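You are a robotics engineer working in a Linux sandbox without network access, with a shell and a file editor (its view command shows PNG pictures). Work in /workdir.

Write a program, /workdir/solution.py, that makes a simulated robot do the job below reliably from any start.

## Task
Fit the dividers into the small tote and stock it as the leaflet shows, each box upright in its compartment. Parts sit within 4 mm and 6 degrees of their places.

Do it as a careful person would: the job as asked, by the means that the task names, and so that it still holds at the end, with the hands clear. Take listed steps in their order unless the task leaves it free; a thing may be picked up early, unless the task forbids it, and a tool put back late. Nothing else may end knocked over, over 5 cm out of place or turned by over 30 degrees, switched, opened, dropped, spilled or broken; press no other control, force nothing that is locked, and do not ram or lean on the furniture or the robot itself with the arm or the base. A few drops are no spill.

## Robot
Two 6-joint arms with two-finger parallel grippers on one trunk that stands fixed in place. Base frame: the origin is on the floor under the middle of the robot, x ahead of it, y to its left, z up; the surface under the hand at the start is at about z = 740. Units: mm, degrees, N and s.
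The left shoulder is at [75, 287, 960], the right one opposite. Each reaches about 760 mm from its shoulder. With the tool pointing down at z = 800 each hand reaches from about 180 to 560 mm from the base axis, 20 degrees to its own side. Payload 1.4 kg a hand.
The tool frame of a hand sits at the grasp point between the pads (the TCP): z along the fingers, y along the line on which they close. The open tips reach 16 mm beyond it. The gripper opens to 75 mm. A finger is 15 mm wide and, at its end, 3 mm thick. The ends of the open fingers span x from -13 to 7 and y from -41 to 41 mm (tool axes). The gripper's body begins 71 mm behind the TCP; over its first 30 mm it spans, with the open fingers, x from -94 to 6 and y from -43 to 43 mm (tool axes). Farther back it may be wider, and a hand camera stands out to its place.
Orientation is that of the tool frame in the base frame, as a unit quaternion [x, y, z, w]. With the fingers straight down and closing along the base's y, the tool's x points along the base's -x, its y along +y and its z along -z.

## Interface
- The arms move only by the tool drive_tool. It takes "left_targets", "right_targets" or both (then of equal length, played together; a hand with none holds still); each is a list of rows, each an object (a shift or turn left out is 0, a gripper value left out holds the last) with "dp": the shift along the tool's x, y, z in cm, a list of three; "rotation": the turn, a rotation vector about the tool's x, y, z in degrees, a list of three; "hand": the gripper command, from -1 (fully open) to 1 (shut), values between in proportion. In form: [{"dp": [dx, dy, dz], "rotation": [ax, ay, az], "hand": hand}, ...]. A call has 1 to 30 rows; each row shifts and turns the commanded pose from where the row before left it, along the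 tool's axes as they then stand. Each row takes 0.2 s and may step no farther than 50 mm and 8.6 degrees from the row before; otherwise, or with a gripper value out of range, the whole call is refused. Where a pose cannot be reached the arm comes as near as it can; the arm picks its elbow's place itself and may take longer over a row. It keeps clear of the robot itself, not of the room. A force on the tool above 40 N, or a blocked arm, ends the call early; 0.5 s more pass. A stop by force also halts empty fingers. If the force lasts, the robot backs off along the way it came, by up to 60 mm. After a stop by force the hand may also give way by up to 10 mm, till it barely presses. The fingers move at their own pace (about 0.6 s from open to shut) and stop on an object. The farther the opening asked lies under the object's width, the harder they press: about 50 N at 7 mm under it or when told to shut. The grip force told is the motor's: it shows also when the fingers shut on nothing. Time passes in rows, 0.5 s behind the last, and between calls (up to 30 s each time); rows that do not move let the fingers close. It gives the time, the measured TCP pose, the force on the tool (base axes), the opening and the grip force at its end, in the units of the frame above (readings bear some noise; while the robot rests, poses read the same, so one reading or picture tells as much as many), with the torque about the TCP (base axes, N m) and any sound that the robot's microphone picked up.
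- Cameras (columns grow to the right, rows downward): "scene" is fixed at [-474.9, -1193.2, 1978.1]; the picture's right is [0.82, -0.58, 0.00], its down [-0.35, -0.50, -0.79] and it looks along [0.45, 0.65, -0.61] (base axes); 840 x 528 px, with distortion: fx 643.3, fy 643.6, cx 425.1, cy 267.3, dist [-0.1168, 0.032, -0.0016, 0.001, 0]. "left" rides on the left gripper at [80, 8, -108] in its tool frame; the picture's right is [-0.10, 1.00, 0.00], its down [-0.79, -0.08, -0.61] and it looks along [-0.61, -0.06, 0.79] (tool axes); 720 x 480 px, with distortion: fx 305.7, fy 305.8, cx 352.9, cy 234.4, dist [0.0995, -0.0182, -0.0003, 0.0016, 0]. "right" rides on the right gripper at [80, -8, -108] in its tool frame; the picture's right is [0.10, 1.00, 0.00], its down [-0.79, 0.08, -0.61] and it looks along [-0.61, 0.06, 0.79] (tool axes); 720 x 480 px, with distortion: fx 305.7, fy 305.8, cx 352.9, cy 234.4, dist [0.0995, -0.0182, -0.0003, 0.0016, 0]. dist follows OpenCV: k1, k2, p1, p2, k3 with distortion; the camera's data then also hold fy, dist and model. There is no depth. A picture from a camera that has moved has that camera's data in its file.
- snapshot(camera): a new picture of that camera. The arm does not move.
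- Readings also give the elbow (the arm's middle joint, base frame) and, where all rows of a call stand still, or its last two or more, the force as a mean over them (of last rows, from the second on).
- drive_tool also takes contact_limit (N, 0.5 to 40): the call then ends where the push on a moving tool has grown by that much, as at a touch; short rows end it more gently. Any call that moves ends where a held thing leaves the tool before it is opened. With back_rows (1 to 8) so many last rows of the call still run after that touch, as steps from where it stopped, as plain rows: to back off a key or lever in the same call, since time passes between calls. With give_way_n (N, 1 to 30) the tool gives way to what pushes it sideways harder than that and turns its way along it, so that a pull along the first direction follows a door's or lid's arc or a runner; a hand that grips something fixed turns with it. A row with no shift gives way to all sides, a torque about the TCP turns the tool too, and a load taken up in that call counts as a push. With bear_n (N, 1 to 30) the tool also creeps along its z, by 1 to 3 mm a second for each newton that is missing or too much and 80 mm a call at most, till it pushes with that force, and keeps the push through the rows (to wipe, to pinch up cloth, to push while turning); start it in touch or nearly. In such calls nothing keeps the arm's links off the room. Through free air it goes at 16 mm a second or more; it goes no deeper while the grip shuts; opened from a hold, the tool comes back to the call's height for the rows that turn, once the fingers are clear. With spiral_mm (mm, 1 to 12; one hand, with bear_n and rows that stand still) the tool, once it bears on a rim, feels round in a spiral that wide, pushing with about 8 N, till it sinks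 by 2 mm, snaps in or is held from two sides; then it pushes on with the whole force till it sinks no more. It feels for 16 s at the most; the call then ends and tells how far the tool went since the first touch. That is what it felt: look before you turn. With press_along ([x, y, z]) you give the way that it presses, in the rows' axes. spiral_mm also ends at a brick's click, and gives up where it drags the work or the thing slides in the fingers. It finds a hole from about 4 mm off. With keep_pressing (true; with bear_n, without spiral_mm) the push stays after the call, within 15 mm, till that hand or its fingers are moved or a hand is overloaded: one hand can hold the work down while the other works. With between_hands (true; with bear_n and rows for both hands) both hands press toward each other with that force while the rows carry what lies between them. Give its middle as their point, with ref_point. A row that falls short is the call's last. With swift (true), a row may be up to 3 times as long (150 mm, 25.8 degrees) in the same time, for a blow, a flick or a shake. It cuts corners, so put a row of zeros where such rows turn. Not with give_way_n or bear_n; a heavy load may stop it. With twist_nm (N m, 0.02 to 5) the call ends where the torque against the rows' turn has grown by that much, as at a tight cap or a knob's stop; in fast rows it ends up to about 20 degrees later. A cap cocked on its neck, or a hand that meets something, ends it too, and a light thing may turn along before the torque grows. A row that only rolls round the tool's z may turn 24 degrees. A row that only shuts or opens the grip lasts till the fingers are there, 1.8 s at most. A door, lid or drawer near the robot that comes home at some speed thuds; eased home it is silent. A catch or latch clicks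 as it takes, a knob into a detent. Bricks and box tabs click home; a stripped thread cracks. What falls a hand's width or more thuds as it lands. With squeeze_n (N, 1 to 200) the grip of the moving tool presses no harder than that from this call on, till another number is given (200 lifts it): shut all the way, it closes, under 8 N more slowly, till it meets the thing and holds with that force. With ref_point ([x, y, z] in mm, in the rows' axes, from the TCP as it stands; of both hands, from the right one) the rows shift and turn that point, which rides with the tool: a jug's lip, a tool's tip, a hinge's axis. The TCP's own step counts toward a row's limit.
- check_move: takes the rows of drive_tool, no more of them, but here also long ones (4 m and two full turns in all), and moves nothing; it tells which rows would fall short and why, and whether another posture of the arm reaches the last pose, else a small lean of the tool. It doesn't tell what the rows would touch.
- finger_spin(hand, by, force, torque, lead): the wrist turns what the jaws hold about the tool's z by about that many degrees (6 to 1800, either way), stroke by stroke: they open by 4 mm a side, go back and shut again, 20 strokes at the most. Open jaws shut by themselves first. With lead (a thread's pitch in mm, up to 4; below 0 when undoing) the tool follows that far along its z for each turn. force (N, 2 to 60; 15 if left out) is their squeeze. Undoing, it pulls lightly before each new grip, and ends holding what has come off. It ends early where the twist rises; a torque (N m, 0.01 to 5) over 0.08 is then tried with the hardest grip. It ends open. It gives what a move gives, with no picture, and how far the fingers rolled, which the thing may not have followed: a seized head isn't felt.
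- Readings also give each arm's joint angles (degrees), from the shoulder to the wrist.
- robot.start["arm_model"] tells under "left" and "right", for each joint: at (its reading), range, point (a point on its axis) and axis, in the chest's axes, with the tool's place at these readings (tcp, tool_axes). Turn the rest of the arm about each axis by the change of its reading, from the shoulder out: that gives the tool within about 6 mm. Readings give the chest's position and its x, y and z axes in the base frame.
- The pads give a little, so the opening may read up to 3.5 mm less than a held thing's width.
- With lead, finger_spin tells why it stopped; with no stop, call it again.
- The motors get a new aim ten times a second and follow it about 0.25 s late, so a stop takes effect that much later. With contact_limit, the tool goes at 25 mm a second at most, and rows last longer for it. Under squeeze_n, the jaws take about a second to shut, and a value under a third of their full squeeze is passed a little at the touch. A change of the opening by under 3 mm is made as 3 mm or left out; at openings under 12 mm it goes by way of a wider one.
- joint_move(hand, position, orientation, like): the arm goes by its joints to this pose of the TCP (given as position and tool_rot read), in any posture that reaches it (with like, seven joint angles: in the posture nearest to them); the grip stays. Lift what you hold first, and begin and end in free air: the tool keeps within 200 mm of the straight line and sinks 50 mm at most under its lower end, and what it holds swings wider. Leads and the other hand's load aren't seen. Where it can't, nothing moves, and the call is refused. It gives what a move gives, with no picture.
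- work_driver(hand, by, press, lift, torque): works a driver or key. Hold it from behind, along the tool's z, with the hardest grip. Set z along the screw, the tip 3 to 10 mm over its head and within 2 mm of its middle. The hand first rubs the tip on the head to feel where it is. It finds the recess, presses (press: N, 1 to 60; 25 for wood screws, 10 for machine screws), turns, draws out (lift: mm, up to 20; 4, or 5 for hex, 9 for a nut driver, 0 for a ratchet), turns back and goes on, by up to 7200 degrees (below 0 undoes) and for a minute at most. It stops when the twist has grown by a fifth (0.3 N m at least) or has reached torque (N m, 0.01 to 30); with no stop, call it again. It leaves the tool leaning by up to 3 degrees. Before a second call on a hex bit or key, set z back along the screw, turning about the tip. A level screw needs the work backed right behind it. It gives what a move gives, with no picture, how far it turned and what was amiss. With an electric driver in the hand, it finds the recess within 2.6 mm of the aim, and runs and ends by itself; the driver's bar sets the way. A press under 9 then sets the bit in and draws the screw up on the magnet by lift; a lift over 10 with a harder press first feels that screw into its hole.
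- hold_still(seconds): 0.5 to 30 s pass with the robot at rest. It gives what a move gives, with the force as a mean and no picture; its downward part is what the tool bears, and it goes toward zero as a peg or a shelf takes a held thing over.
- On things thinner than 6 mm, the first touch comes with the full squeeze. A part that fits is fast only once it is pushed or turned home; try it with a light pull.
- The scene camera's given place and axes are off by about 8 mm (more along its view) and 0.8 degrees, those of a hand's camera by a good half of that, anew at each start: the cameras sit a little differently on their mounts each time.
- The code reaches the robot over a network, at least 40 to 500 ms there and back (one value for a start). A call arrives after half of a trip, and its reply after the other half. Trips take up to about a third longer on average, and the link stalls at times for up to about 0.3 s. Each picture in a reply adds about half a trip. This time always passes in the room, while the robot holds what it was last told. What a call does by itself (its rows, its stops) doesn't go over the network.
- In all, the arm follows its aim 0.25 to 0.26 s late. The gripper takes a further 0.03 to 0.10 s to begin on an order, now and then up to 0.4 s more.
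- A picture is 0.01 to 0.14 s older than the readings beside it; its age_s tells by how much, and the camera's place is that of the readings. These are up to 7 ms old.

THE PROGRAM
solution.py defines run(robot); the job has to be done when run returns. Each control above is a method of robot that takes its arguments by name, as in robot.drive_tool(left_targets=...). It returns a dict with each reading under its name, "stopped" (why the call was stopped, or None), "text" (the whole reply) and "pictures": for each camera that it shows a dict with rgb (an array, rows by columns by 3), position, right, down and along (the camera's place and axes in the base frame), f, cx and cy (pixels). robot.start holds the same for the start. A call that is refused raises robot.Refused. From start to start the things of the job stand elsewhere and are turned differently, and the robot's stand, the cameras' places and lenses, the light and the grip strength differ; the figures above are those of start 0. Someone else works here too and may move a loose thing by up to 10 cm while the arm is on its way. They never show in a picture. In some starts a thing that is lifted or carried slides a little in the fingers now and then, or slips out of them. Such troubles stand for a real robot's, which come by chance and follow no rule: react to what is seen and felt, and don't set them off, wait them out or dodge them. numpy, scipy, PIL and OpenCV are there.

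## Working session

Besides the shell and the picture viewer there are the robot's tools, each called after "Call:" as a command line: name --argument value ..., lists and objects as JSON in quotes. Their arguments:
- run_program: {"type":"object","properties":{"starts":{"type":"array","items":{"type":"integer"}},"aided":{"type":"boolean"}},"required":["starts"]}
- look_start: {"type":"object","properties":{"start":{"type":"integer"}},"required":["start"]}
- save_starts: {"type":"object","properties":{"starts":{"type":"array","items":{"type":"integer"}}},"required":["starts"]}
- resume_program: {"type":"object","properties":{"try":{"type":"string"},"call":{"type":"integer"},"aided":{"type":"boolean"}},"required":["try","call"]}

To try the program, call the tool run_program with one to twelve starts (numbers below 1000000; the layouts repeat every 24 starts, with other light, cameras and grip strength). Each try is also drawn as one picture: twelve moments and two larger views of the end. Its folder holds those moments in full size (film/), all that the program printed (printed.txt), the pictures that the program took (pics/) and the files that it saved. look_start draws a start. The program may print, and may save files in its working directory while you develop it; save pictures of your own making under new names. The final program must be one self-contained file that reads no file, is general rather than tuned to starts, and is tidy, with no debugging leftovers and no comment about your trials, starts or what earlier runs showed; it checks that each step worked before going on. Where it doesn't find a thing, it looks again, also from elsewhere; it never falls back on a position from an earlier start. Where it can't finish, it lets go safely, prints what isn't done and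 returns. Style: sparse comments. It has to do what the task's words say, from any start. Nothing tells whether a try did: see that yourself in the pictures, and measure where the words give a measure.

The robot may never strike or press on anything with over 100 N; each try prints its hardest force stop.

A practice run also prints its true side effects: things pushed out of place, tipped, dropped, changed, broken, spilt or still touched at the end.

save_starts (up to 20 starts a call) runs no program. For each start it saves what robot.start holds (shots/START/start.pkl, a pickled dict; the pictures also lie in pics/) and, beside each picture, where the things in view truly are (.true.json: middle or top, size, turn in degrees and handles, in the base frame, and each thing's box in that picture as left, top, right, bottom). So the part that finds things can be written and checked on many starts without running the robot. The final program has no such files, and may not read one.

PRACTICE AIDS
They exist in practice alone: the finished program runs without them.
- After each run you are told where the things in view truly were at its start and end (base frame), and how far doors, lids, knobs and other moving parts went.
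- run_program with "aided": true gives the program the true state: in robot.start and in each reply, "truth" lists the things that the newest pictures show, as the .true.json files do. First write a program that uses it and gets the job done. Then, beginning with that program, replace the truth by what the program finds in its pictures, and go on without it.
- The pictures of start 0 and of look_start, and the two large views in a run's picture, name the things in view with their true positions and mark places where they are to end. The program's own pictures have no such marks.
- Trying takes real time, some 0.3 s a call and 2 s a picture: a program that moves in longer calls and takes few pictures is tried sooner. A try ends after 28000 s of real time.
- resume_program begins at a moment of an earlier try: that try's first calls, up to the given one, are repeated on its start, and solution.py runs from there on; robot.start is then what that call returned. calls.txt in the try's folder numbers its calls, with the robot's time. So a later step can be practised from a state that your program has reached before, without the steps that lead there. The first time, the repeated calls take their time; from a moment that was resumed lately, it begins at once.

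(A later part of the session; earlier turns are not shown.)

```bash
cd /workdir && cat mod/a_geom.py mod/b_kin.py mod/c_shapes.py
```

```text
"""Fits the dividers into the small tote and stocks it as the leaflet shows.

Units are mm and degrees. Poses are 4x4 matrices; a twist is (shift, rotation vector).
One Kalman filter holds the errors of both arms and the poses of all things; each
picture of a hand camera corrects it by fitting the things' edges.
"""
import collections
import contextlib
import copy
import itertools

import cv2
import numpy as np
from scipy.spatial.transform import Rotation

RNG = np.random.default_rng(0)
X, Y, Z = np.eye(3)


# ---------------------------------------------------------------- geometry

def norm(v):
    return np.linalg.norm(v, axis=-1)


def unit(v):
    return v / (norm(v)[..., None] + 1e-12)


def skew(v):
    return np.cross(np.eye(3), np.asarray(v, float)[..., None, :])


def pose(position=(0, 0, 0), rotation=np.eye(3)):
    T = np.zeros(np.broadcast_shapes(np.shape(position)[:-1], np.shape(rotation)[:-2]) + (4, 4))
    T[..., :3, :3], T[..., :3, 3], T[..., 3, 3] = rotation, position, 1
    return T


def shift(x=0, y=0, z=0):
    return pose(np.stack(np.broadcast_arrays(x, y, z), -1))


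def turn(axis, angle):
    a, K = np.radians(angle)[..., None, None], skew(axis)
    return pose(rotation=np.eye(3) + np.sin(a) * K + (1 - np.cos(a)) * K @ K)


def from_twist(v):
    v = np.asarray(v, float)
    return pose(v[..., :3], Rotation.from_rotvec(v[..., 3:], degrees=True).as_matrix())


def to_twist(T):
    return np.concatenate([T[..., :3, 3], Rotation.from_matrix(T[..., :3, :3]).as_rotvec(degrees=True)], -1)


def inverse(T):
    R = np.swapaxes(T[..., :3, :3], -1, -2)
    return pose(-(R @ T[..., :3, 3:])[..., 0], R)


def apply(T, points):
    return points @ np.swapaxes(T[..., :3, :3], -1, -2) + T[..., None, :3, 3]


def adjoint(T):
    R = T[:3, :3]
    return np.block([[R, np.radians(skew(T[:3, 3]) @ R)], [np.zeros((3, 3)), R]])


def heading(T):
    return np.degrees(np.arctan2(T[..., 1, 0], T[..., 0, 0]))


def wrap(angle, period):
    return (angle + period / 2) % period - period / 2


def grid(*axes):
    return np.array(list(itertools.product(*axes)), float)


def spread(a, b, step):
    """Points along the line from a to b, clear of its ends."""
    a, b = np.asarray(a, float), np.asarray(b, float)
    n = max(1, round(norm(b - a) / step))
    return a + (np.arange(n)[:, None] + 0.5) / n * (b - a)


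# ---------------------------------------------------------------- the arms' build

LOW = np.array([-148, -88, 22, -88, 2, -118.0])
HIGH = np.array([173, 118, 175, 88, 178, 118.0])
TCP = shift(44, 0, 166.3)
FRICTION = np.array([0.27, 0.85, 0.62, 0.5, 0.38, 0.35])
AXES = np.array([Z, Y, Y, Y, X, Z])
MASSES = [(1.3, (0, 0, 132)), (1.0, (-30, 0, 122)), (0.45, (0, 0, 37)), (0.35, (0, 0, 0)), (0.7, (8, 0, 70))]


def joint_axes(sign):
    return AXES * np.array([sign, 1, 1, 1, sign, sign])[:, None]


def link_frames(sign, q):
    """The frames behind each joint; sign is 1 for the right arm and -1 for the left."""
    steps = [(60, -300 * sign, 960), (20, 0, 0), (0, 0, 264), (-60, 0, 245), (0, 0, 74), (0, 0, 0)]
    q = q - np.array([0, 0, 0, 0, 90, 0])
    T, frames = np.eye(4), []
    for j, axis in enumerate(joint_axes(sign)):
        T = T @ pose(steps[j]) @ turn(axis, q[..., j])
        frames.append(T)
    return np.stack(frames, -3)


def with_tool(frames):
    return np.concatenate([frames, frames[..., 5:, :, :] @ TCP], -3)


def forward(sign, q):
    return link_frames(sign, q)[..., 5, :, :] @ TCP


def solve_joints(sign, T):
    """Joint angles for a tool pose, elbow up; NaN out of reach."""
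    wrist = (T @ inverse(TCP))[..., :3, 3] - [60, -300 * sign, 960]
    swing = np.degrees(np.arctan2(wrist[..., 1], wrist[..., 0]))
    M = turn(Z, -swing) @ T
    lean = np.arctan2(M[..., 0, 2], M[..., 2, 2]) % (2 * np.pi)
    out = norm(wrist[..., :2]) - 20 - 74 * np.sin(lean)
    up = wrist[..., 2] - 74 * np.cos(lean)
    upper, fore = 264, np.hypot(60, 245)
    cos = (out ** 2 + up ** 2 - upper ** 2 - fore ** 2) / (2 * upper * fore)
    bend = np.arccos(np.where(abs(cos) < 1, cos, np.nan))
    shoulder = np.arctan2(out, up) - np.arctan2(fore * np.sin(bend), upper + fore * np.cos(bend))
    elbow = bend + np.arctan2(60, 245)
    return np.degrees(np.stack([
        sign * np.radians(swing), shoulder, elbow, lean - shoulder - elbow,
        np.pi / 2 - sign * np.arcsin(np.clip(M[..., 1, 2], -1, 1)),
        sign * np.arctan2(M[..., 1, 0], M[..., 1, 1])], -1))


def joint_margin(q):
    """Degrees to the nearest joint limit, or half the mm of reach that are left."""
    slack = 516 * (1 - np.cos(np.radians(q[..., 2] - 13.8) / 2)) - 1.3
    return np.nan_to_num(np.minimum(np.minimum(q - LOW, HIGH - q).min(-1), slack / 2), nan=-99)


def joint_twists(sign, frames):
    """The twist of the tool for one degree of each joint, as columns."""
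    axes = (frames[:, :3, :3] @ joint_axes(sign)[..., None])[..., 0]
    return np.hstack([np.radians(np.cross(frames[:, :3, 3], axes)), axes]).T


def gravity_torques(sign, q):
    frames = link_frames(sign, q)
    axes = (frames[..., :3, :3] @ joint_axes(sign)[..., None])[..., 0]
    torques = np.zeros(np.shape(q))
    for link, (mass, middle) in enumerate(MASSES, 1):
        levers = apply(frames[..., link, :, :], np.array([middle])) - frames[..., :link + 1, :3, 3]
        torques[..., :link + 1] += (np.cross(levers, -9.81e-3 * mass * Z) * axes[..., :link + 1, :]).sum(-1)
    return torques


def pointing(yaw, pitch):
    """Tool orientation: straight down, then tipped by pitch toward yaw."""
    return turn(Z, yaw) @ turn(Y, 180 - np.asarray(pitch, float))


# ---------------------------------------------------------------- shapes

TABLE = 740
WORK_AREA = np.array([[110, -780], [920, 700]])


class Shape:
    """Solids that block and hide, edge points to fit, skin points whose tint tells the kind,
    and marks without that tint, which tell top from bottom."""

    def __init__(self, size, tint, edges, skin, solids=None, marks=(), step=5):
        self.half = np.array(size, float) / 2
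        self.tint = tint
        self.solids = solids or [(np.eye(4), self.half)]
        rows = [(p, unit(b - a), n, m) for a, b, n, m in edges for p in spread(a, b, step)]
        self.edges = np.array(rows)  # point, direction and the normals of the two faces
        self.ranges = np.tile([0, 800], (len(rows), 1))  # from how far each shows clearly
        self.skin, self.marks = (np.array(points, float).reshape(-1, 2, 3) for points in (skin, marks))  # with normals
        self.top = self.skin[self.skin[:, 1, 2] > 0.1, 0]

    def squeezed(self, opening):
        shape = copy.deepcopy(self)
        shape.edges[:, 0, 1] *= max(opening + 0.3, 50.3) / (2 * self.half[1])
        return shape


CORNERS = grid((-1, 1), (-1, 1), (-1, 1))
BEVEL = (0.4, 0.4, 0.5)  # how much smaller a box looks for its rounded edges


def block_edges(size):
    half = np.array(size) / 2
    return [((s * u + t * v - w) * half, (s * u + t * v + w) * half, s * u, t * v)
            for u, v, w in ((X, Y, Z), (Y, Z, X), (Z, X, Y)) for s in (-1, 1) for t in (-1, 1)]


def on_block(size, count):
    """Points on all faces of a block, with their normals."""
    return np.array([((s * w + a * u + b * v) * size / 2, s * w) for u, v, w in ((X, Y, Z), (Y, Z, X), (Z, X, Y))
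                     for s in (-1, 1) for a, b in grid(*[np.linspace(-0.8, 0.8, count)] * 2)])


def outline(T, width, depth):
    ring = apply(T, np.array([[-1, -1, 0], [1, -1, 0], [1, 1, 0], [-1, 1, 0]]) * [width / 2, depth / 2, 0])
    return [(ring[k - 1], ring[k], T[:3, 2], T[:3, 2]) for k in range(4)]


def box_shape(colour, standing):
    """A standing box goes without its bottom edges, which the stripe printed above them mimics."""
    height = BOXES[colour]
    size = np.array([52, 52, height])
    stripe = [(26 * n + a * np.cross(n, Z) + (8 - height / 2) * Z, n) for n in (X, Y, -X, -Y) for a in range(-20, 21, 10)]
    edges = [edge for edge in block_edges(size - BEVEL) if edge[1][2] > 0 or not standing]
    return Shape(size, "rose" if colour in ("pink", "red") else colour, edges, on_block(size, 4), marks=stripe)


def divider_shape(tint, length):
    size = (length, 3, 60)
    return Shape(size, tint, block_edges(size),
                 [(p, Z) for p in spread((-length / 2, 0, 30), (length / 2, 0, 30), 7)])


def lying_shape(tint, length, slots, slot_side):
    """A divider that shows a face."""
    def on_faces(xs, zs):
        return [((x, 1.5 * side, z), side * Y) for x, z, side in grid(xs, zs, (-1, 1))]

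    size = (length, 3, 60)
    return Shape(size, tint, block_edges(size), on_faces(np.linspace(-0.46, 0.46, 12) * length, (-24, -8, 8, 24)),
                 marks=on_faces(slots, slot_side * np.arange(6, 27, 4)))


def tote_shape():
    walls = [(shift(x=s * 101), np.array([4, 155, 35])) for s in (-1, 1)]
    walls += [(shift(y=s * 151), np.array([105, 4, 35])) for s in (-1, 1)]
    walls += [(shift(x, y, -3), np.array([7, 4, 32])) for x, y in grid((-32.8, 32.8), (-143, 143))]
    rim = [edge for inset in (0, 8.5, 14.9) for edge in outline(shift(z=34.5), 210 - inset, 310 - inset)]
    skin = [((x, y, 35), Z) for x, y in grid(np.linspace(-85, 85, 5), np.linspace(-135, 135, 7))]
    shape = Shape((210, 310, 70), "grey", rim, skin, walls)
    # From near, the groove in the rim is sharp and the rounded inner edge is not.
    inset = (shape.half - abs(shape.edges[:, 0]))[:, :2].min(1)
    shape.ranges[(inset > 2) & (inset < 6), 1] = shape.ranges[inset > 6, 0] = 210
    return shape


def leaflet_shape():
    face = shift(z=-128) @ turn(Y, -60) @ shift(x=154.5)
    prop = shift(x=190, z=-128) @ turn(Y, -120) @ shift(x=95)
    skin = [(p, face[:3, 2]) for p in apply(face, grid(np.linspace(-140, 140, 7), np.linspace(-200, 200, 9), [0]))]
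    solids = [(face @ shift(z=-2), np.array([150.5, 211, 2])), (prop, np.array([95, 211, 2]))]
    return Shape((300, 422, 256), "white", outline(face, 301, 422), skin, solids)


def fingers_shape():
    """The outline of the open fingers as the hand's camera sees it."""
    line = np.array([(-31.3, 37.5, -19), (-18.9, 37.5, 0), (-6.1, 37.5, 14.8), (5.25, 37.5, 14.8),
                     (5.25, 40.2, 14.8), (6.65, 44.2, -13.9), (7.7, 56.2, -45)])
    edges = [(a * mirror, b * mirror, X, X) for mirror in ((1, 1, 1), (1, -1, 1)) for a, b in zip(line, line[1:])]
    return Shape((1, 1, 1), None, edges, [], step=2)


DIVIDERS = ("long", "short")
BOXES = {"blue": 96, "pink": 94, "red": 92, "orange": 88, "purple": 86, "green": 84}
SHAPES = {colour: box_shape(colour, True) for colour in BOXES}
SHAPES.update({"tote": tote_shape(), "leaflet": leaflet_shape(), "fingers": fingers_shape(),
               "long": divider_shape("yellow", 292), "short": divider_shape("streak", 192)})
FALLEN = {**SHAPES, **{colour: box_shape(colour, False) for colour in BOXES},
          "long": lying_shape("yellow", 292, (-74.25, 0, 74.25), 1), "short": lying_shape("white", 192, (-32.8, 32.8), -1)}

# The leaflet's plan in the tote's frame (x away from the robot, y to its left), in its order of steps.
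FLOOR = -31
ROWS = [(65.7, ("blue", "blue", "pink", "red")),
        (0, ("orange", "purple", None, "red")),
        (-65.7, ("orange", "purple", "green", "green"))]
STEPS = [[("long", shift(x, 0, FLOOR + 30) @ turn(Z, 90)) for x in (32.8, -32.8)],
         [("short", shift(0, y, FLOOR + 30)) for y in (-74.25, 0, 74.25)]]
STEPS += [[(colour, shift(x, y, FLOOR + BOXES[colour] / 2))
           for colour, y in zip(colours, (111.4, 37.1, -37.1, -111.4)) if colour] for x, colours in ROWS]
SLOTS = [slot for step in STEPS for slot in step]


def turns_of(kind):
    return turn(Z, np.arange(0, 360, 90 if kind in BOXES else 180))


def nearest_turn(kind, T, goal):
    """The one among the like turns of a goal that lies nearest to T."""
    goals = goal @ turns_of(kind)
    return goals[np.argmax(np.trace(inverse(goals) @ T, 0, 1, 2))]


def misfit(kind, T, goal):
    return to_twist(inverse(goal) @ nearest_turn(kind, goal, T))


def finger_points(opening, side):
    """Points on the skin of one finger, in the tool frame."""
    levels = [(15, -7, 3), (8, -13, 4), (0, -19, 5), (-7, -24, 6), (-14, -29, 7), (-26, -40, 12),
              (-38, -58, 17), (-52, -94, 24), (-64, -94, 26)]
    shut = np.array([(x, side * y, z) for z, far, thick in levels
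                     for x in np.linspace(7, far, 2 + (7 - far) // 14) for y in (0, thick)])
    return shut + side * np.asarray(opening)[..., None, None] / 2 * Y
```

```bash
cd /workdir && cat mod/d_view.py mod/e_model.py
```

```text
# ---------------------------------------------------------------- pictures

TABLE_TINT = np.array([128, 108, 90], np.float32)
TINTS = {"blue": (130, 155, 0.15), "purple": (50, 95, 0.13), "rose": (-14, 22, 0.2), "deep red": (-14, 22, 0.51),
         "orange": (-66, -40, 0.42), "yellow": (-102, -68, 0.16), "green": (-152, -108, 0.15)}


class Lens:
    def __init__(self, picture):
        self.focal = np.array([picture["f"], picture.get("fy", picture["f"])])
        self.centre = np.array([picture["cx"] - 0.25, picture["cy"] - 0.4])
        self.dist = np.array(picture.get("dist", np.zeros(5)), float)
        self.size = np.array(picture["rgb"].shape[1::-1])

    def pixels(self, points):
        z = np.maximum(points[..., 2], 1.0)
        x, y = points[..., 0] / z, points[..., 1] / z
        r = np.minimum(x * x + y * y, 2.4)
        k1, k2, p1, p2 = self.dist[:4]
        gain = 1 + k1 * r + k2 * r * r + 2 * p1 * y + 2 * p2 * x
        return np.stack([x * gain + p2 * r, y * gain + p1 * r], -1) * self.focal + self.centre

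    def rays(self, pixels):
        K = np.array([[self.focal[0], 0, self.centre[0]], [0, self.focal[1], self.centre[1]], [0, 0, 1]])
        flat = cv2.undistortPoints(pixels.astype(float)[:, None], K, self.dist)[:, 0]
        return np.column_stack([flat, np.ones(len(flat))])

    def cover(self, parts, grow, rim=0):
        """The part of the picture that these convex point sets take up, and a rim around the picture."""
        mask = np.zeros(self.size[::-1], np.uint8)
        mask[[0, -1]] = mask[:, [0, -1]] = rim > 0
        for part in parts:
            part = part[part[:, 2] > 0.2 * norm(part)]
            if len(part) > 2:
                cv2.fillConvexPoly(mask, cv2.convexHull(self.pixels(part).round().astype(np.int32)), 1)
        return cv2.dilate(mask, np.ones((2 * grow + 1,) * 2, np.uint8)) > 0

    def locate(self, points, covered, uv=None):
        """Whole pixels (rows, columns) of points in the camera's frame, and which of them are in clear view."""
        uv = self.pixels(points) if uv is None else uv
        inside = (points[..., 2] > 20) & ((uv > 3) & (uv < self.size - 4)).all(-1)
        u, v = np.moveaxis(np.where(inside[..., None], uv + 0.5, 0).astype(int), -1, 0)
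        return (v, u), inside & ~covered[v, u]


def hidden(eye, points, solids):
    """Which points lie behind one of the solids."""
    behind = np.zeros(np.broadcast_shapes(np.shape(eye)[:-1] + (1,), points.shape[:-1]), bool)
    for T, half in solids:
        back = inverse(T)
        start = apply(back, eye[..., None, :])
        way = apply(back, points) - start + 1e-9
        a, b = (0.4 - half - start) / way, (half - 0.4 - start) / way
        enter, leave = np.minimum(a, b).max(-1), np.maximum(a, b).min(-1)
        behind |= (enter < leave) & (enter < 1) & (leave > 0)
    return behind


class View:
    """One picture, white-balanced on the table top, with its edges and tints."""

    def __init__(self, rgb, lens, covered, table_tint):
        self.lens, self.covered = lens, covered
        self.rgb = (rgb * TABLE_TINT / table_tint).astype(np.float32)
        soft = cv2.GaussianBlur(self.rgb, (0, 0), 1.0)
        redness, blueness = np.log(soft[..., 0] / soft[..., 1]), np.log(soft[..., 2] / soft[..., 1])
        hue, chroma = np.degrees(np.arctan2(blueness, redness)), np.hypot(redness, blueness)
        self.tints = {name: (hue > a) & (hue < b) & (chroma > least) for name, (a, b, least) in TINTS.items()}
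        light = self.rgb.min(2)
        ridge = cv2.morphologyEx(light, cv2.MORPH_TOPHAT, np.ones((13, 13), np.uint8))
        self.lettering = cv2.GaussianBlur(ridge / (light + 10), (0, 0), 1.5)
        streak = (ridge > 22) & (light > 125) & (chroma < 0.13)
        self.tints.update(grey=(chroma < 0.11) & (light > 55), white=(chroma < 0.16) & (light > 105),
                          streak=cv2.dilate(streak.astype(np.uint8), np.ones((3, 3), np.uint8)) > 0)
        dx, dy = (cv2.Sobel(soft, -1, *order) for order in ((1, 0), (0, 1)))
        edges = cv2.Canny(dx.astype(np.int16), dy.astype(np.int16), 20, 40, L2gradient=True) > 0
        across = np.degrees(np.arctan2(2 * (dx * dy).sum(2), (dx * dx - dy * dy).sum(2))) / 2
        self.distance = np.array([
            cv2.distanceTransform((~edges | (abs(wrap(across - k * 22.5, 180)) > 18)).astype(np.uint8), cv2.DIST_L2, 3)
            for k in range(8)])

    def edge_score(self, poses, edges, tolerance):
        """How well the edge points lie on like edges of the picture, for each pose in the camera's frame."""
        points, eye = edges[:, 0], inverse(poses)[:, :3, 3]
        facing = np.any([eye @ n.T > (points * n).sum(1) for n in (edges[:, 2], edges[:, 3])], 0)
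        seen = apply(poses, points)
        uv = self.lens.pixels(seen)
        (v, u), clear = self.lens.locate(seen, self.covered, uv)
        along = self.lens.pixels(apply(poses, points + edges[:, 1])) - uv
        sector = np.round(np.arctan2(along[..., 0], -along[..., 1]) * 8 / np.pi).astype(int) % 8
        return ((0.6 - np.minimum(self.distance[sector, v, u] / tolerance, 1)) * (clear & facing)).sum(-1)

    def sample(self, poses, skin):
        """For each pose: the pixels of the skin points, and how large they loom (0 out of sight)."""
        sight = inverse(poses)[..., None, :3, 3] - skin[:, 0]
        depth = (sight * skin[:, 1]).sum(-1)
        at, clear = self.lens.locate(apply(poses, skin[:, 0]), self.covered)
        return at, (clear & (depth > 10)) * depth / norm(sight) ** 3

    def edge_offsets(self, T, edges, reach):
        """Pixels from each edge point to the picture's edge beside it, and their rates by the twist of T."""
        points, directions = edges[:, 0], edges[:, 1]
        seen = apply(T, points)
        uv = self.lens.pixels(seen)
        rates = np.stack([self.lens.pixels(seen + 0.01 * axis) - uv for axis in T[:3, :3].T], -1) / 0.01
        along = (rates @ directions[..., None])[..., 0]
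        along /= norm(along)[:, None] + 1e-9
        across = along[:, ::-1] * [1, -1]
        steps = np.arange(-reach - 1, reach + 1.01, 0.5)
        profile = 0
        for k in (-1.5, 0, 1.5):
            xy = (uv[:, None] + steps[:, None] * across[:, None] + k * along[:, None]).astype(np.float32)
            profile += cv2.remap(self.rgb, xy, None, cv2.INTER_CUBIC, borderMode=cv2.BORDER_REPLICATE) / 3
        slope = norm(profile[:, 2:] - profile[:, :-2])
        before, here, after = slope[:, :-2], slope[:, 1:-1], slope[:, 2:]
        peak = (here > before) & (here >= after) & (here > 7)
        offsets = np.where(peak, steps[2:-2] + 0.25 * (before - after) / np.minimum(before - 2 * here + after, -1e-6), 99)
        best = np.argmax(peak * np.sqrt(here) / (1 + (3 * offsets / reach) ** 2), 1)
        rates = (across[:, None] @ rates)[:, 0]
        return offsets[np.arange(len(best)), best], np.hstack([rates, np.radians(np.cross(points, rates))])


def climb(score, guesses, sigma, tolerance, count, rounds=5):
    """Narrows a crowd of guesses down to the best, with an ever tighter tolerance in pixels."""
    for _ in range(rounds):
        best = guesses[np.argsort(-score(guesses, max(tolerance, 3)))[:count // 25]]
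        guesses = best[RNG.integers(len(best), size=count)] + RNG.normal(size=(count, len(sigma))) * sigma
        guesses[:len(best)] = best
        sigma, tolerance = sigma * 0.05 ** (1 / rounds), tolerance * 0.17 ** (1 / rounds)
    return guesses[np.argmax(score(guesses, 3))]


# ---------------------------------------------------------------- what is known of the arms and the things

ON_TABLE = np.array([1, 1, 0, 0, 0, 1])
DRIFT = 0.15
PLAY = np.array([0.12, 0.04, 0.04, 0.05, 0.05, 0.05])


class Filter:
    """A Kalman filter over slots of six numbers each."""

    def __init__(self, slots):
        self.x, self.P = np.zeros(6 * slots), np.zeros((6 * slots, 6 * slots))
        self.unused = [slice(6 * k, 6 * k + 6) for k in range(slots)]

    def take(self, sigma):
        slot = self.unused.pop()
        self.reset(slot, sigma)
        return slot

    def copy(self):
        return self.x.copy(), self.P.copy()

    def restore(self, copy):
        self.x[:], self.P[:] = copy

    def scale(self, slot, factor):
        self.x[slot] *= factor
        self.P[slot] *= factor
        self.P[:, slot] *= factor

    def loosen(self, slot, sigma):
        self.P[slot, slot] += np.diag(np.ones(6) * np.square(sigma))

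    def reset(self, slot, sigma):
        self.scale(slot, 0)
        self.loosen(slot, sigma)


class Body:
    """A frame of uncertain pose, on the table or riding on a parent."""

    def __init__(self, state, parent, anchor, sigma):
        self.state, self.parent, self.anchor, self.slot = state, parent, anchor, state.take(sigma)

    def local(self):
        return self.anchor @ from_twist(self.state.x[self.slot])

    def pose(self):
        return self.parent.pose() @ self.local() if self.parent else self.local()

    def jacobian(self):
        J = self.parent.jacobian() if self.parent else np.zeros((6, len(self.state.x)))
        J[:, self.slot] += adjoint(self.pose())
        return J

    def attach(self, parent, anchor, sigma):
        self.parent, self.anchor = parent, anchor
        self.state.reset(self.slot, sigma)

    def loosen(self, sigma):
        self.state.loosen(self.slot, sigma)


class Thing(Body):
    IN_SLOTS = (0.7, 0.5, 1.5, 0.6, 0.4, 0.15)

    def __init__(self, state, kind, parent, anchor, sigma, fallen=False):
        super().__init__(state, parent, anchor, sigma)
        self.kind, self.fallen, self.shape = kind, fallen, (FALLEN if fallen else SHAPES)[kind]
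        self.misses, self.top_proof, self.redness = 0, np.inf, 0

    @property
    def name(self):
        return self.kind + (" box" if self.kind in BOXES else " divider")

    @property
    def held(self):
        return isinstance(self.parent, Limb)

    @property
    def rides(self):
        return isinstance(self.parent, Thing)

    @property
    def seated(self):
        return self.kind in DIVIDERS and self.rides

    @property
    def aloft(self):
        return self.corners()[:, 2].min() > TABLE + 70

    def leeway(self, slide, spin, other=0.0):
        """Sigmas for sliding and spinning on the pads or the table, and for all other ways."""
        across = np.arange(3) == (np.argmax(abs(self.anchor[1, :3])) if self.held else 2)
        free = np.concatenate([~across, across]) | (self.fallen and not self.held)
        return np.where(free, np.repeat([slide, spin], 3), other)

    def freedom(self):
        """How far it may have shifted unseen, the likeliest case first."""
        if self.held:
            return [self.leeway(4, 5, 0.3), self.leeway(10, 20, 1)]
        if self.seated:
            return [self.IN_SLOTS]
        if self.kind == "tote":
            return [self.leeway(5, 3), self.leeway(45, 10)]
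        if self.kind in DIVIDERS and not self.fallen:
            return [(20, 5, 0, 0, 0, 4), self.leeway(13, 8)]
        return [self.leeway(5, 4), self.leeway(13, 8)][:1 if self.parent else 2]

    def corners(self):
        return apply(self.pose(), self.shape.half * CORNERS)

    def solids(self, T=None):
        T = self.pose() if T is None else T
        return [(T @ local, half) for local, half in self.shape.solids]


def ball_row(link, a, b, radius):
    count = 1 + int(np.ceil(norm(np.subtract(b, a)) / radius))
    return [(link, *p, radius) for p in np.linspace(a, b, count)]


class Limb:
    """An arm's true pose as a function of its joint readings, and its camera."""

    def __init__(self, state, side, start):
        self.state, self.side, self.sign = state, side, 1 if side == "right" else -1
        self.offsets, self.drift, self.flex = (state.take(s) for s in ((1.5, 2, 2, 3, 3, 3), DRIFT, 0.3))
        self.stand = Body(state, None, shift(60, -300 * self.sign, 960), (6, 6, 5, 0.8, 1.2, 1.2))
        self.q = self.joints_read(start)
        self.opening = start[side + "_opening"]
        picture = start["pictures"][side]
        self.lens = Lens(picture)
        self.camera = Body(state, self, inverse(forward(self.sign, self.q)) @ self.camera_read(picture),
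                           (6, 6, 8, 0.7, 0.7, 0.7))
        self.fingers, self.finger_fits = Thing(state, "fingers", self, np.eye(4), (0.4, 0.3, 0.4, 0.2, 0.2, 0.2)), 0
        self.table_tints = []
        self.held, self.view, self.lettering = None, None, None
        lens_y = -8 * self.sign
        rows = ball_row(1, (0, 0, 0), (0, 0, 264), 48) + ball_row(2, (-30, 0, 30), (-60, 0, 245), 44)
        rows += ball_row(3, (0, 0, 20), (0, 0, 74), 36) + ball_row(3, (-70, 0, 74), (0, 0, 74), 36)
        rows += ball_row(6, (-44, 0, -160), (-44, 0, -100), 32)
        for x in (-80, -55, -30, -6):
            rows += ball_row(6, (x, -34, -79), (x, 34, -79), 17)
        rows += ball_row(6, (0, lens_y, -122), (66, lens_y, -122), 8) + [(6, 88, lens_y, -121, 21)]
        self.links, self.balls = np.array(rows)[:, 0].astype(int), np.array(rows)[:, 1:]

    def joints_read(self, reply):
        """The joint readings, refined by the finer reading of the tool's pose."""
        q = np.delete(reply[self.side + "_joint angles"], 2)
        tool = pose(reply[self.side + "_position"], Rotation.from_quat(reply[self.side + "_tool_rot"]).as_matrix())
        T = forward(self.sign, q)
        J = adjoint(inverse(T)) @ joint_twists(self.sign, link_frames(self.sign, q))
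        weights = np.repeat([0.1, 0.06], 3) ** -2.0
        return q + np.linalg.solve(J.T * weights @ J + np.eye(6) / 0.05 ** 2,
                                   J.T * weights @ to_twist(inverse(T) @ tool))

    @staticmethod
    def camera_read(picture):
        axes = np.column_stack([picture["right"], picture["down"], picture["along"]])
        return pose(picture["position"], Rotation.from_matrix(axes).as_matrix())

    def moved_to(self, q):
        change = abs(q - self.q)
        kept = np.exp(-norm(change) / 40)
        self.state.scale(self.drift, kept)
        self.state.loosen(self.drift, np.hypot(DRIFT * np.sqrt(1 - kept ** 2), PLAY * np.minimum(change / 0.3, 1)))
        self.q = q

    def doubt(self, degrees):
        self.state.loosen(self.drift, degrees)
        self.state.loosen(self.offsets, degrees / 2)

    def errors(self, q):
        x = self.state.x
        return x[self.offsets] + x[self.drift] + x[self.flex] * gravity_torques(self.sign, q)

    def footing(self):
        return self.stand.pose() @ inverse(self.stand.anchor)

    def frames(self, q):
        """The true frames of the links and, last, of the tool."""
        return with_tool(self.footing() @ link_frames(self.sign, q + self.errors(q)))

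    def pose(self, q=None):
        return self.frames(self.q if q is None else q)[..., 6, :, :]

    def jacobian(self):
        J = self.stand.jacobian()
        J[:, self.offsets] = J[:, self.drift] = joint_twists(self.sign, self.frames(self.q)[:6])
        J[:, self.flex] = J[:, self.offsets] * gravity_torques(self.sign, self.q)
        return J

    def joints_for(self, T):
        """The readings at which the tool truly has this pose; NaN out of reach."""
        true = solve_joints(self.sign, inverse(self.footing()) @ T)
        return true - self.errors(true - self.state.x[self.offsets])

    def ball_centres(self, frames):
        return apply(frames[..., self.links, :, :], self.balls[:, None, :3])[..., 0, :]

    def outline(self, camera):
        """Convex point sets that make up the arm, for masking it in a picture of that camera."""
        frames = inverse(camera.pose()) @ self.frames(self.q)
        parts = [apply(frames[6], finger_points(self.opening, side)) for side in (-1, 1)]
        parts.append(apply(frames[6], grid(np.linspace(-94, 10, 4), np.linspace(-48, 48, 5), (-64, -90))))
        shell = grid(*[(-1, 0, 1)] * 3)
        shell /= np.maximum(norm(shell), 1)[:, None]
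        return parts + [centre + radius * shell
                        for link, centre, radius in zip(self.links, self.ball_centres(frames), self.balls[:, 3])
                        if camera is not self.camera or link < 3]
```

```bash
cd /workdir && sed -n 1,310p mod/f_world.py
```

```text
# ---------------------------------------------------------------- seeing

COUNTS = {"tote": 1, "leaflet": 1, "long": 2, "short": 3,
          "blue": 2, "pink": 1, "red": 2, "orange": 2, "purple": 2, "green": 2}


def moved_edges(T, edges):
    return np.concatenate([apply(T, edges[:, :1]), edges[:, 1:] @ T[:3, :3].T], 1)


def thinned(rows, count):
    return rows[np.linspace(0, len(rows) - 1, min(count, len(rows))).astype(int)]


def gap(points, solids, most=100):
    """The distance from each point to the nearest of the solids, up to most."""
    flat = points.reshape(-1, 3)
    nearest, low, high = np.full(len(flat), float(most)), flat.min(0), flat.max(0)
    for T, half in solids:
        middle, extent = T[:3, 3], abs(T[:3, :3]) @ half + most
        if (low < middle + extent).all() and (high > middle - extent).all():
            near = np.flatnonzero(flat[:, 2] < middle[2] + extent[2])
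            beyond = abs((flat[near] - middle) @ T[:3, :3]) - half
            nearest[near] = np.minimum(nearest[near], norm(np.maximum(beyond, 0)) + np.minimum(beyond.max(-1), 0))
    return nearest.reshape(points.shape[:-1])


class World:
    def __init__(self, state, arms):
        self.state, self.arms, self.things = state, arms, []
        self.notes = []
        self.leads, self.stands, self.ground, self.surveyed = [], {}, None, False
        self.album, self.ignorance, self.calibrated = [], state.copy(), False

    @property
    def tote(self):
        return self.of_kind("tote")[0]

    def close_survey(self):
        """The table is known to reach as far as the things that stand on it at first."""
        feet = [thing.corners()[:, :2] for thing in self.things if thing.kind in (*BOXES, "tote")]
        if feet and not self.surveyed:
            self.ground, self.surveyed = cv2.convexHull(np.vstack(feet).astype(np.float32)), True

    def on_ground(self, points, margin):
        return np.array([cv2.pointPolygonTest(self.ground, point[:2].tolist(), True) > margin for point in points])

    def over_tote(self, points):
        return np.any([(abs(apply(inverse(tote.pose()), np.atleast_2d(points))[:, :2]) < tote.shape.half[:2]).all(1)
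                       for tote in self.of_kind("tote")], 0)

    def missing(self):
        return [kind for kind, count in COUNTS.items() if len(self.of_kind(kind)) < count]

    def of_kind(self, kind):
        return [thing for thing in self.things if thing.kind == kind]

    def forget(self, thing):
        self.things.remove(thing)
        self.state.reset(thing.slot, 0)
        self.state.unused.append(thing.slot)

    def lose(self, thing):
        """Forgets a thing, but keeps its last place as a lead for the search."""
        if thing in self.things:
            self.leads.append((thing.kind, thing.pose()))
            self.forget(thing)

    def take_up(self, arm, thing, seen):
        """Notes a thing, last seen so in the tool's frame, as gripped. The pads centre it and square it up,
        unless they have caught a box by its corners."""
        seen = max(seen @ turns_of(thing.kind), key=lambda T: T[1, 1])
        arm.lettering = self.copy_lettering(arm, thing, seen) if thing.kind in BOXES else None
        normal = max([*seen[:3, :3].T, *-seen[:3, :3].T], key=lambda axis: axis[1])
        squaring = Rotation.align_vectors(Y, normal)[0].as_rotvec(degrees=True)
        askew = max(45 - np.degrees(np.arccos(min(arm.opening / 73.5, 1))), 0) * (thing.kind in BOXES)
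        seen = from_twist([0, 0, 0, *unit(squaring) * max(norm(squaring) - askew, 0)]) @ seen
        thing.attach(arm, pose(seen[:3, 3] * [1, 0, 1], seen[:3, :3]), askew / 3)
        thing.loosen(thing.leeway(1.2, 1, 0.55))
        for limb in self.arms:
            limb.held = thing if limb is arm else None
        if thing.kind in BOXES and not askew:
            thing.shape = thing.shape.squeezed(arm.opening)

    def in_plain_sight(self, arm, box, local, spots):
        """The pixels of spots on a box that has this pose in the tool's frame, and which of them the last picture shows."""
        at, loom = arm.view.sample(inverse(arm.camera.local()) @ local, spots)
        behind = hidden(arm.camera.pose()[:3, 3], apply(arm.pose() @ local, spots[:, 0]),
                        [(T, half + 3) for T, half in self.solids(but=[box])])
        return at, (loom > 0.3 * loom.max(initial=0)) & ~behind

    def copy_lettering(self, arm, box, local):
        """Spots on a box and what is printed there."""
        spots = on_block(2 * box.shape.half, 36)
        at, shown = self.in_plain_sight(arm, box, local, spots)
        return spots[shown], arm.view.lettering[at][shown]

    def match_lettering(self, arm):
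        """Finds a held box by its lettering, as it was seen before; False if that does not match."""
        box, (spots, ink) = arm.held, arm.lettering
        shown = RNG.permutation(np.flatnonzero(self.in_plain_sight(arm, box, box.local(), spots)[1]))[:600]
        if len(shown) < 120:
            return False
        points, ink = spots[shown, 0], unit(ink[shown] - ink[shown].mean())
        back, middle = inverse(arm.camera.local()) @ box.local(), pose(points.mean(0))

        def moves(v):
            return middle @ from_twist(v) @ inverse(middle)

        def likeness(v):
            seen = arm.view.lettering[arm.lens.locate(apply(back @ moves(v), points), arm.view.covered)[0]]
            return unit(seen - seen.mean(1, keepdims=True)) @ ink

        def score(v, _):
            return (likeness(v) - 0.015 * np.log1p(norm(v / box.leeway(1.2, 1, 0.6)) ** 2)
                    - norm(v / box.leeway(np.inf, np.inf, 10)) ** 2)

        crowd = RNG.normal(size=(3000, 6)) * box.leeway(9, 9, 0.3) * RNG.random((3000, 1)) ** 0.7
        best = climb(score, crowd, box.leeway(1.5, 1.5, 0.5), 0, 400, 7)
        match = likeness(best[None])[0]
        self.notes.append(("lettering", len(shown), round(match, 2), round(likeness(0 * best[None])[0], 2), best.round(1), True))
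        if match > 0.6:
            box.attach(arm, box.local() @ moves(best), box.leeway(0.5, 0.2, 0.15) if box.aloft else 0.1)
        return match > 0.6

    def set_free(self, arm, T):
        """Notes the load as let go at T. A divider that close to its place is guided by its slots."""
        thing, arm.held = arm.held, None
        thing.fallen = bool(T[2, 2] < 0.9)
        thing.shape = (FALLEN if thing.fallen else SHAPES)[thing.kind]
        if not self.over_tote(T[:3, 3]):
            thing.attach(None, T, 0)
            thing.loosen(thing.leeway(1.5, 1.5))
            return
        local = inverse(self.tote.pose()) @ T
        if thing.kind in BOXES:
            thing.attach(self.tote, local, (1.5, 1.5, 0.3, 0.2, 0.2, 1.5))
        else:
            homes = [nearest_turn(kind, local, home) for kind, home in SLOTS
                     if kind == thing.kind and norm((home - local)[:3, 3]) < 5]
            thing.attach(self.tote, [*homes, local][0], thing.IN_SLOTS)

    def solids(self, but=()):
        return [solid for thing in self.things if thing not in but for solid in thing.solids()]

    def see(self, arm, picture):
        """Corrects the arm and the things by one picture, and returns the things that it confirms."""
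        arm.moved_to(solve_joints(arm.sign, arm.camera_read(picture) @ inverse(arm.camera.anchor)))
        view = self.develop(arm, picture)
        if not self.calibrated:
            self.album.append((arm, view, [limb.q for limb in self.arms]))
        return self.interpret(arm, view)

    def interpret(self, arm, view):
        if arm.finger_fits < 3 and arm.opening > 74:
            view.covered = np.zeros_like(view.covered)
            arm.finger_fits += self.track(arm, view, [arm.fingers], 0.75).get(arm.fingers, 0) > 0.75
            view.covered = self.covered(arm)
        self.view = arm.view = view
        read = [arm.held] if arm.held and arm.lettering and self.match_lettering(arm) else []
        for thing in self.things:
            if not thing.held and not thing.seated:
                thing.loosen(thing.leeway(0.08, 3 / thing.shape.half.max()))
        shares = self.locate(arm, view)
        if shares is None:
            return {}
        for thing in sorted({*shares, *self.of_kind("tote")}, key=lambda thing: (thing.kind != "tote", self.things.index(thing))):
            if thing not in read and (not thing.rides or shares.get(self.tote, 1) > 0.5):
                shares.update(self.review(arm, view, thing))
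        if arm.held and arm.held.kind in BOXES and arm.held.aloft and shares.get(arm.held, 0) > 0.8:
            arm.lettering = self.copy_lettering(arm, arm.held, arm.held.local())
        shares.update(dict.fromkeys(read, 1))
        self.discover(arm, view, shares)
        for thing, share in shares.items():
            if share > 0.6 and thing.shape.tint == "rose" and not thing.parent and thing in self.things:
                self.tell_shade(arm, view, thing)
        for kind in self.missing() * self.surveyed:
            self.seek(arm, view, kind, shares)
        for thing, share in shares.items():
            if share > 0.6:
                thing.misses = 0
                self.tell_top(arm, view, thing)
            elif share < 0.35 and self.absent(arm, view, thing) and (not thing.rides or shares.get(self.tote, 0) > 0.6):
                thing.misses += 1
                if thing.misses > 1:
                    self.notes.append(("forget", thing.kind, thing.pose()[:3, 3].round(), share))
                    self.lose(thing)
        return {thing: share for thing, share in shares.items() if thing in self.things}

    def leaf_through(self, order):
        """Goes through the first pictures once more, and rates how well they are explained."""
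        rating = 0
        for arm in self.arms:
            arm.finger_fits = 0
        for arm, view, joints in (self.album[k] for k in order):
            for limb, q in zip(self.arms, joints):
                limb.moved_to(q)
            for thing in self.interpret(arm, view):
                share, _, count = self.agreement(arm, view, thing)
                rating += (share - 0.65) * min(count, 100)
        return rating

    def calibrate(self):
        """One early mismatch can mislead the filter for good, so it starts over a few times and keeps the best."""
        joints, results = [arm.q for arm in self.arms], []
        for attempt in range(4):
            if attempt:
                for thing in list(self.things):
                    self.forget(thing)
                self.state.restore(self.ignorance)
                self.leaf_through(RNG.permutation(len(self.album)))
            self.state.P[:] = self.ignorance[1] * 0.3 ** 2
            for arm in self.arms:
                arm.fingers.loosen(0.2)
            for thing in self.things:
                thing.loosen(thing.leeway(4, 2, 0.07))
            rating = self.leaf_through(RNG.permutation(len(self.album)))
            for arm, q in zip(self.arms, joints):
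                arm.moved_to(q)
            results.append((rating, self.state.copy(), list(self.state.unused), list(self.things)))
            self.ratings = [round(result[0]) for result in results]
            self.each = getattr(self, "each", []) + [[(t.kind, t.pose()) for t in self.things]]
        _, state, self.state.unused, self.things = max(results, key=lambda result: result[0])
        self.state.restore(state)
        self.album, self.calibrated = [], True
        note("CALIBRATED", self.ratings)

    def locate(self, arm, view):
        """Tracks all things; where most of them disagree, again with ever less trust in the arm."""
        before = self.state.copy()
        for slack in (0, 0, 0.4, 1.2):
            arm.doubt(slack)
            for thing in self.things * (not self.surveyed):
                thing.loosen(thing.leeway(4 * slack, 2 * slack))
            shares = self.track(arm, view, self.things)
            groups = collections.defaultdict(list)
            for thing in shares:
                if not thing.held:
                    groups[thing.parent or (thing.kind if thing.kind in DIVIDERS else thing)].append(thing)
            fits = [self.agreement(arm, view, *group) for group in groups.values()]
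            votes = [share > 0.65 for share, _, count in fits if count >= 25]
            if slack:
                self.notes.append(("locate", slack, votes))
            if sum(votes) >= max(len(votes) / 2, 2) or not slack and len(votes) <= 1 + sum(votes):
                return shares
            self.state.restore(before)
        return self.track(arm, view, self.things) if self.uncertainty(arm) < 4 else None

    def absent(self, arm, view, thing):
        """Whether a thing that ought to be in plain view is not there."""
        if thing.held or thing.seated or thing.kind in ("tote", "leaflet") or thing not in self.things:
            return False
        shown, tinted = self.tinted(arm, view, thing, thing.shape.skin)
        return shown.sum() >= 14 and tinted[shown].mean() < 0.25 and self.agreement(arm, view, thing)[2] >= 25

    def tell_top(self, arm, view, thing):
        """Weighs the marks of a thing that may have tumbled, and turns its frame over if they lie at the other end."""
        if thing.top_proof < 40 and thing in self.things:
            (shown, here), (shown_too, there) = (self.tinted(arm, view, thing, thing.shape.marks * mirror)
                                                 for mirror in (1, (1, 1, -1)))
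            thing.top_proof += sum(there & shown & shown_too) - sum(here & shown & shown_too)
            self.notes.append(("top", thing.kind, thing.top_proof, sum(shown & shown_too)))
            if thing.top_proof <= -5:
                thing.top_proof, thing.fallen = -thing.top_proof, True
                if thing.held:
                    thing.parent.lettering = None
                thing.attach(thing.parent, thing.local() @ turn(X, 180), thing.leeway(1.5, 1.5, 0.5))

    def tell_shade(self, arm, view, box):
        """Tells red from pink by all pictures of a box so far, since glare pales the red in some."""
        (shown, rose), (_, deep) = (self.tinted(arm, view, box, box.shape.skin, tint) for tint in ("rose", "deep red"))
        box.redness = np.clip(box.redness + (deep - 0.12) @ (shown & rose), -20, 20)
        kind = "red" if box.redness > 0 else "pink"
        if kind != box.kind and abs(box.redness) > 0.5:
            self.notes.append(("SHADE", kind, box.pose()[:3, 3].round(), box.redness))
            box.anchor = shift(z=(BOXES[kind] - BOXES[box.kind]) / 2) @ box.anchor
            box.kind, box.shape = kind, (FALLEN if box.fallen else SHAPES)[kind]
            box.loosen(box.leeway(2, 1))

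    def uncertainty(self, arm):
        """By how many mm the camera may miss the best known thing."""
        rates = [self.relative(arm, thing)[1][:3] for thing in self.things if not thing.parent]
        return min([np.sqrt(np.trace(J @ self.state.P @ J.T)) for J in rates], default=99)

    def agreement(self, arm, view, *things):
        """The share of these things' edge points that agree with the picture, in all and for the worst direction,
        and how many of the points the picture tells apart."""
        sights = self.in_sight(arm, view, things)
        if not sights:
            return 0, 0, 0
        lead = things[0].pose()
        T = inverse(arm.camera.pose()) @ lead
        edges = np.concatenate([moved_edges(inverse(lead) @ thing.pose(), rows) for thing, rows in sights.items()])
        agree, axis = abs(view.edge_offsets(T, edges, 2)[0]) < 0.9, abs(edges[:, 1]).argmax(1)
        return (agree.mean(), min([agree[axis == k].mean() for k in range(3) if sum(axis == k) >= 8], default=1),
                len(np.unique(view.lens.pixels(apply(T, edges[:, 0])) // 2.5, axis=0)))

    def review(self, arm, view, thing):
        """Fits a thing afresh, with all that rides on it, if it seems to have shifted; returns their agreements."""
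        family = [thing, *(child for child in self.things if child.parent is thing)]
        share, worst, count = self.agreement(arm, view, *family)
        before, anchor, corners = self.state.copy(), thing.anchor, thing.corners()
        for sigma in thing.freedom() * (count >= 25 and not (share > 0.65 and worst > 0.35)):
            thing.attach(thing.parent, anchor if thing.seated else thing.local(), sigma)
            if thing.held and thing.parent is not arm:
                thing.parent.doubt(0.4)
            self.track(arm, view, family, 0.7)
            new_share, new_worst, new_count = self.agreement(arm, view, *family)
            better = (new_share > 0.72 and new_worst > 0.55 and new_share + new_worst > share + worst + 0.3
                      and new_count > 0.7 * count and (abs(self.state.x[thing.slot]) < 3.3 * np.add(sigma, 0.1)).all())
```

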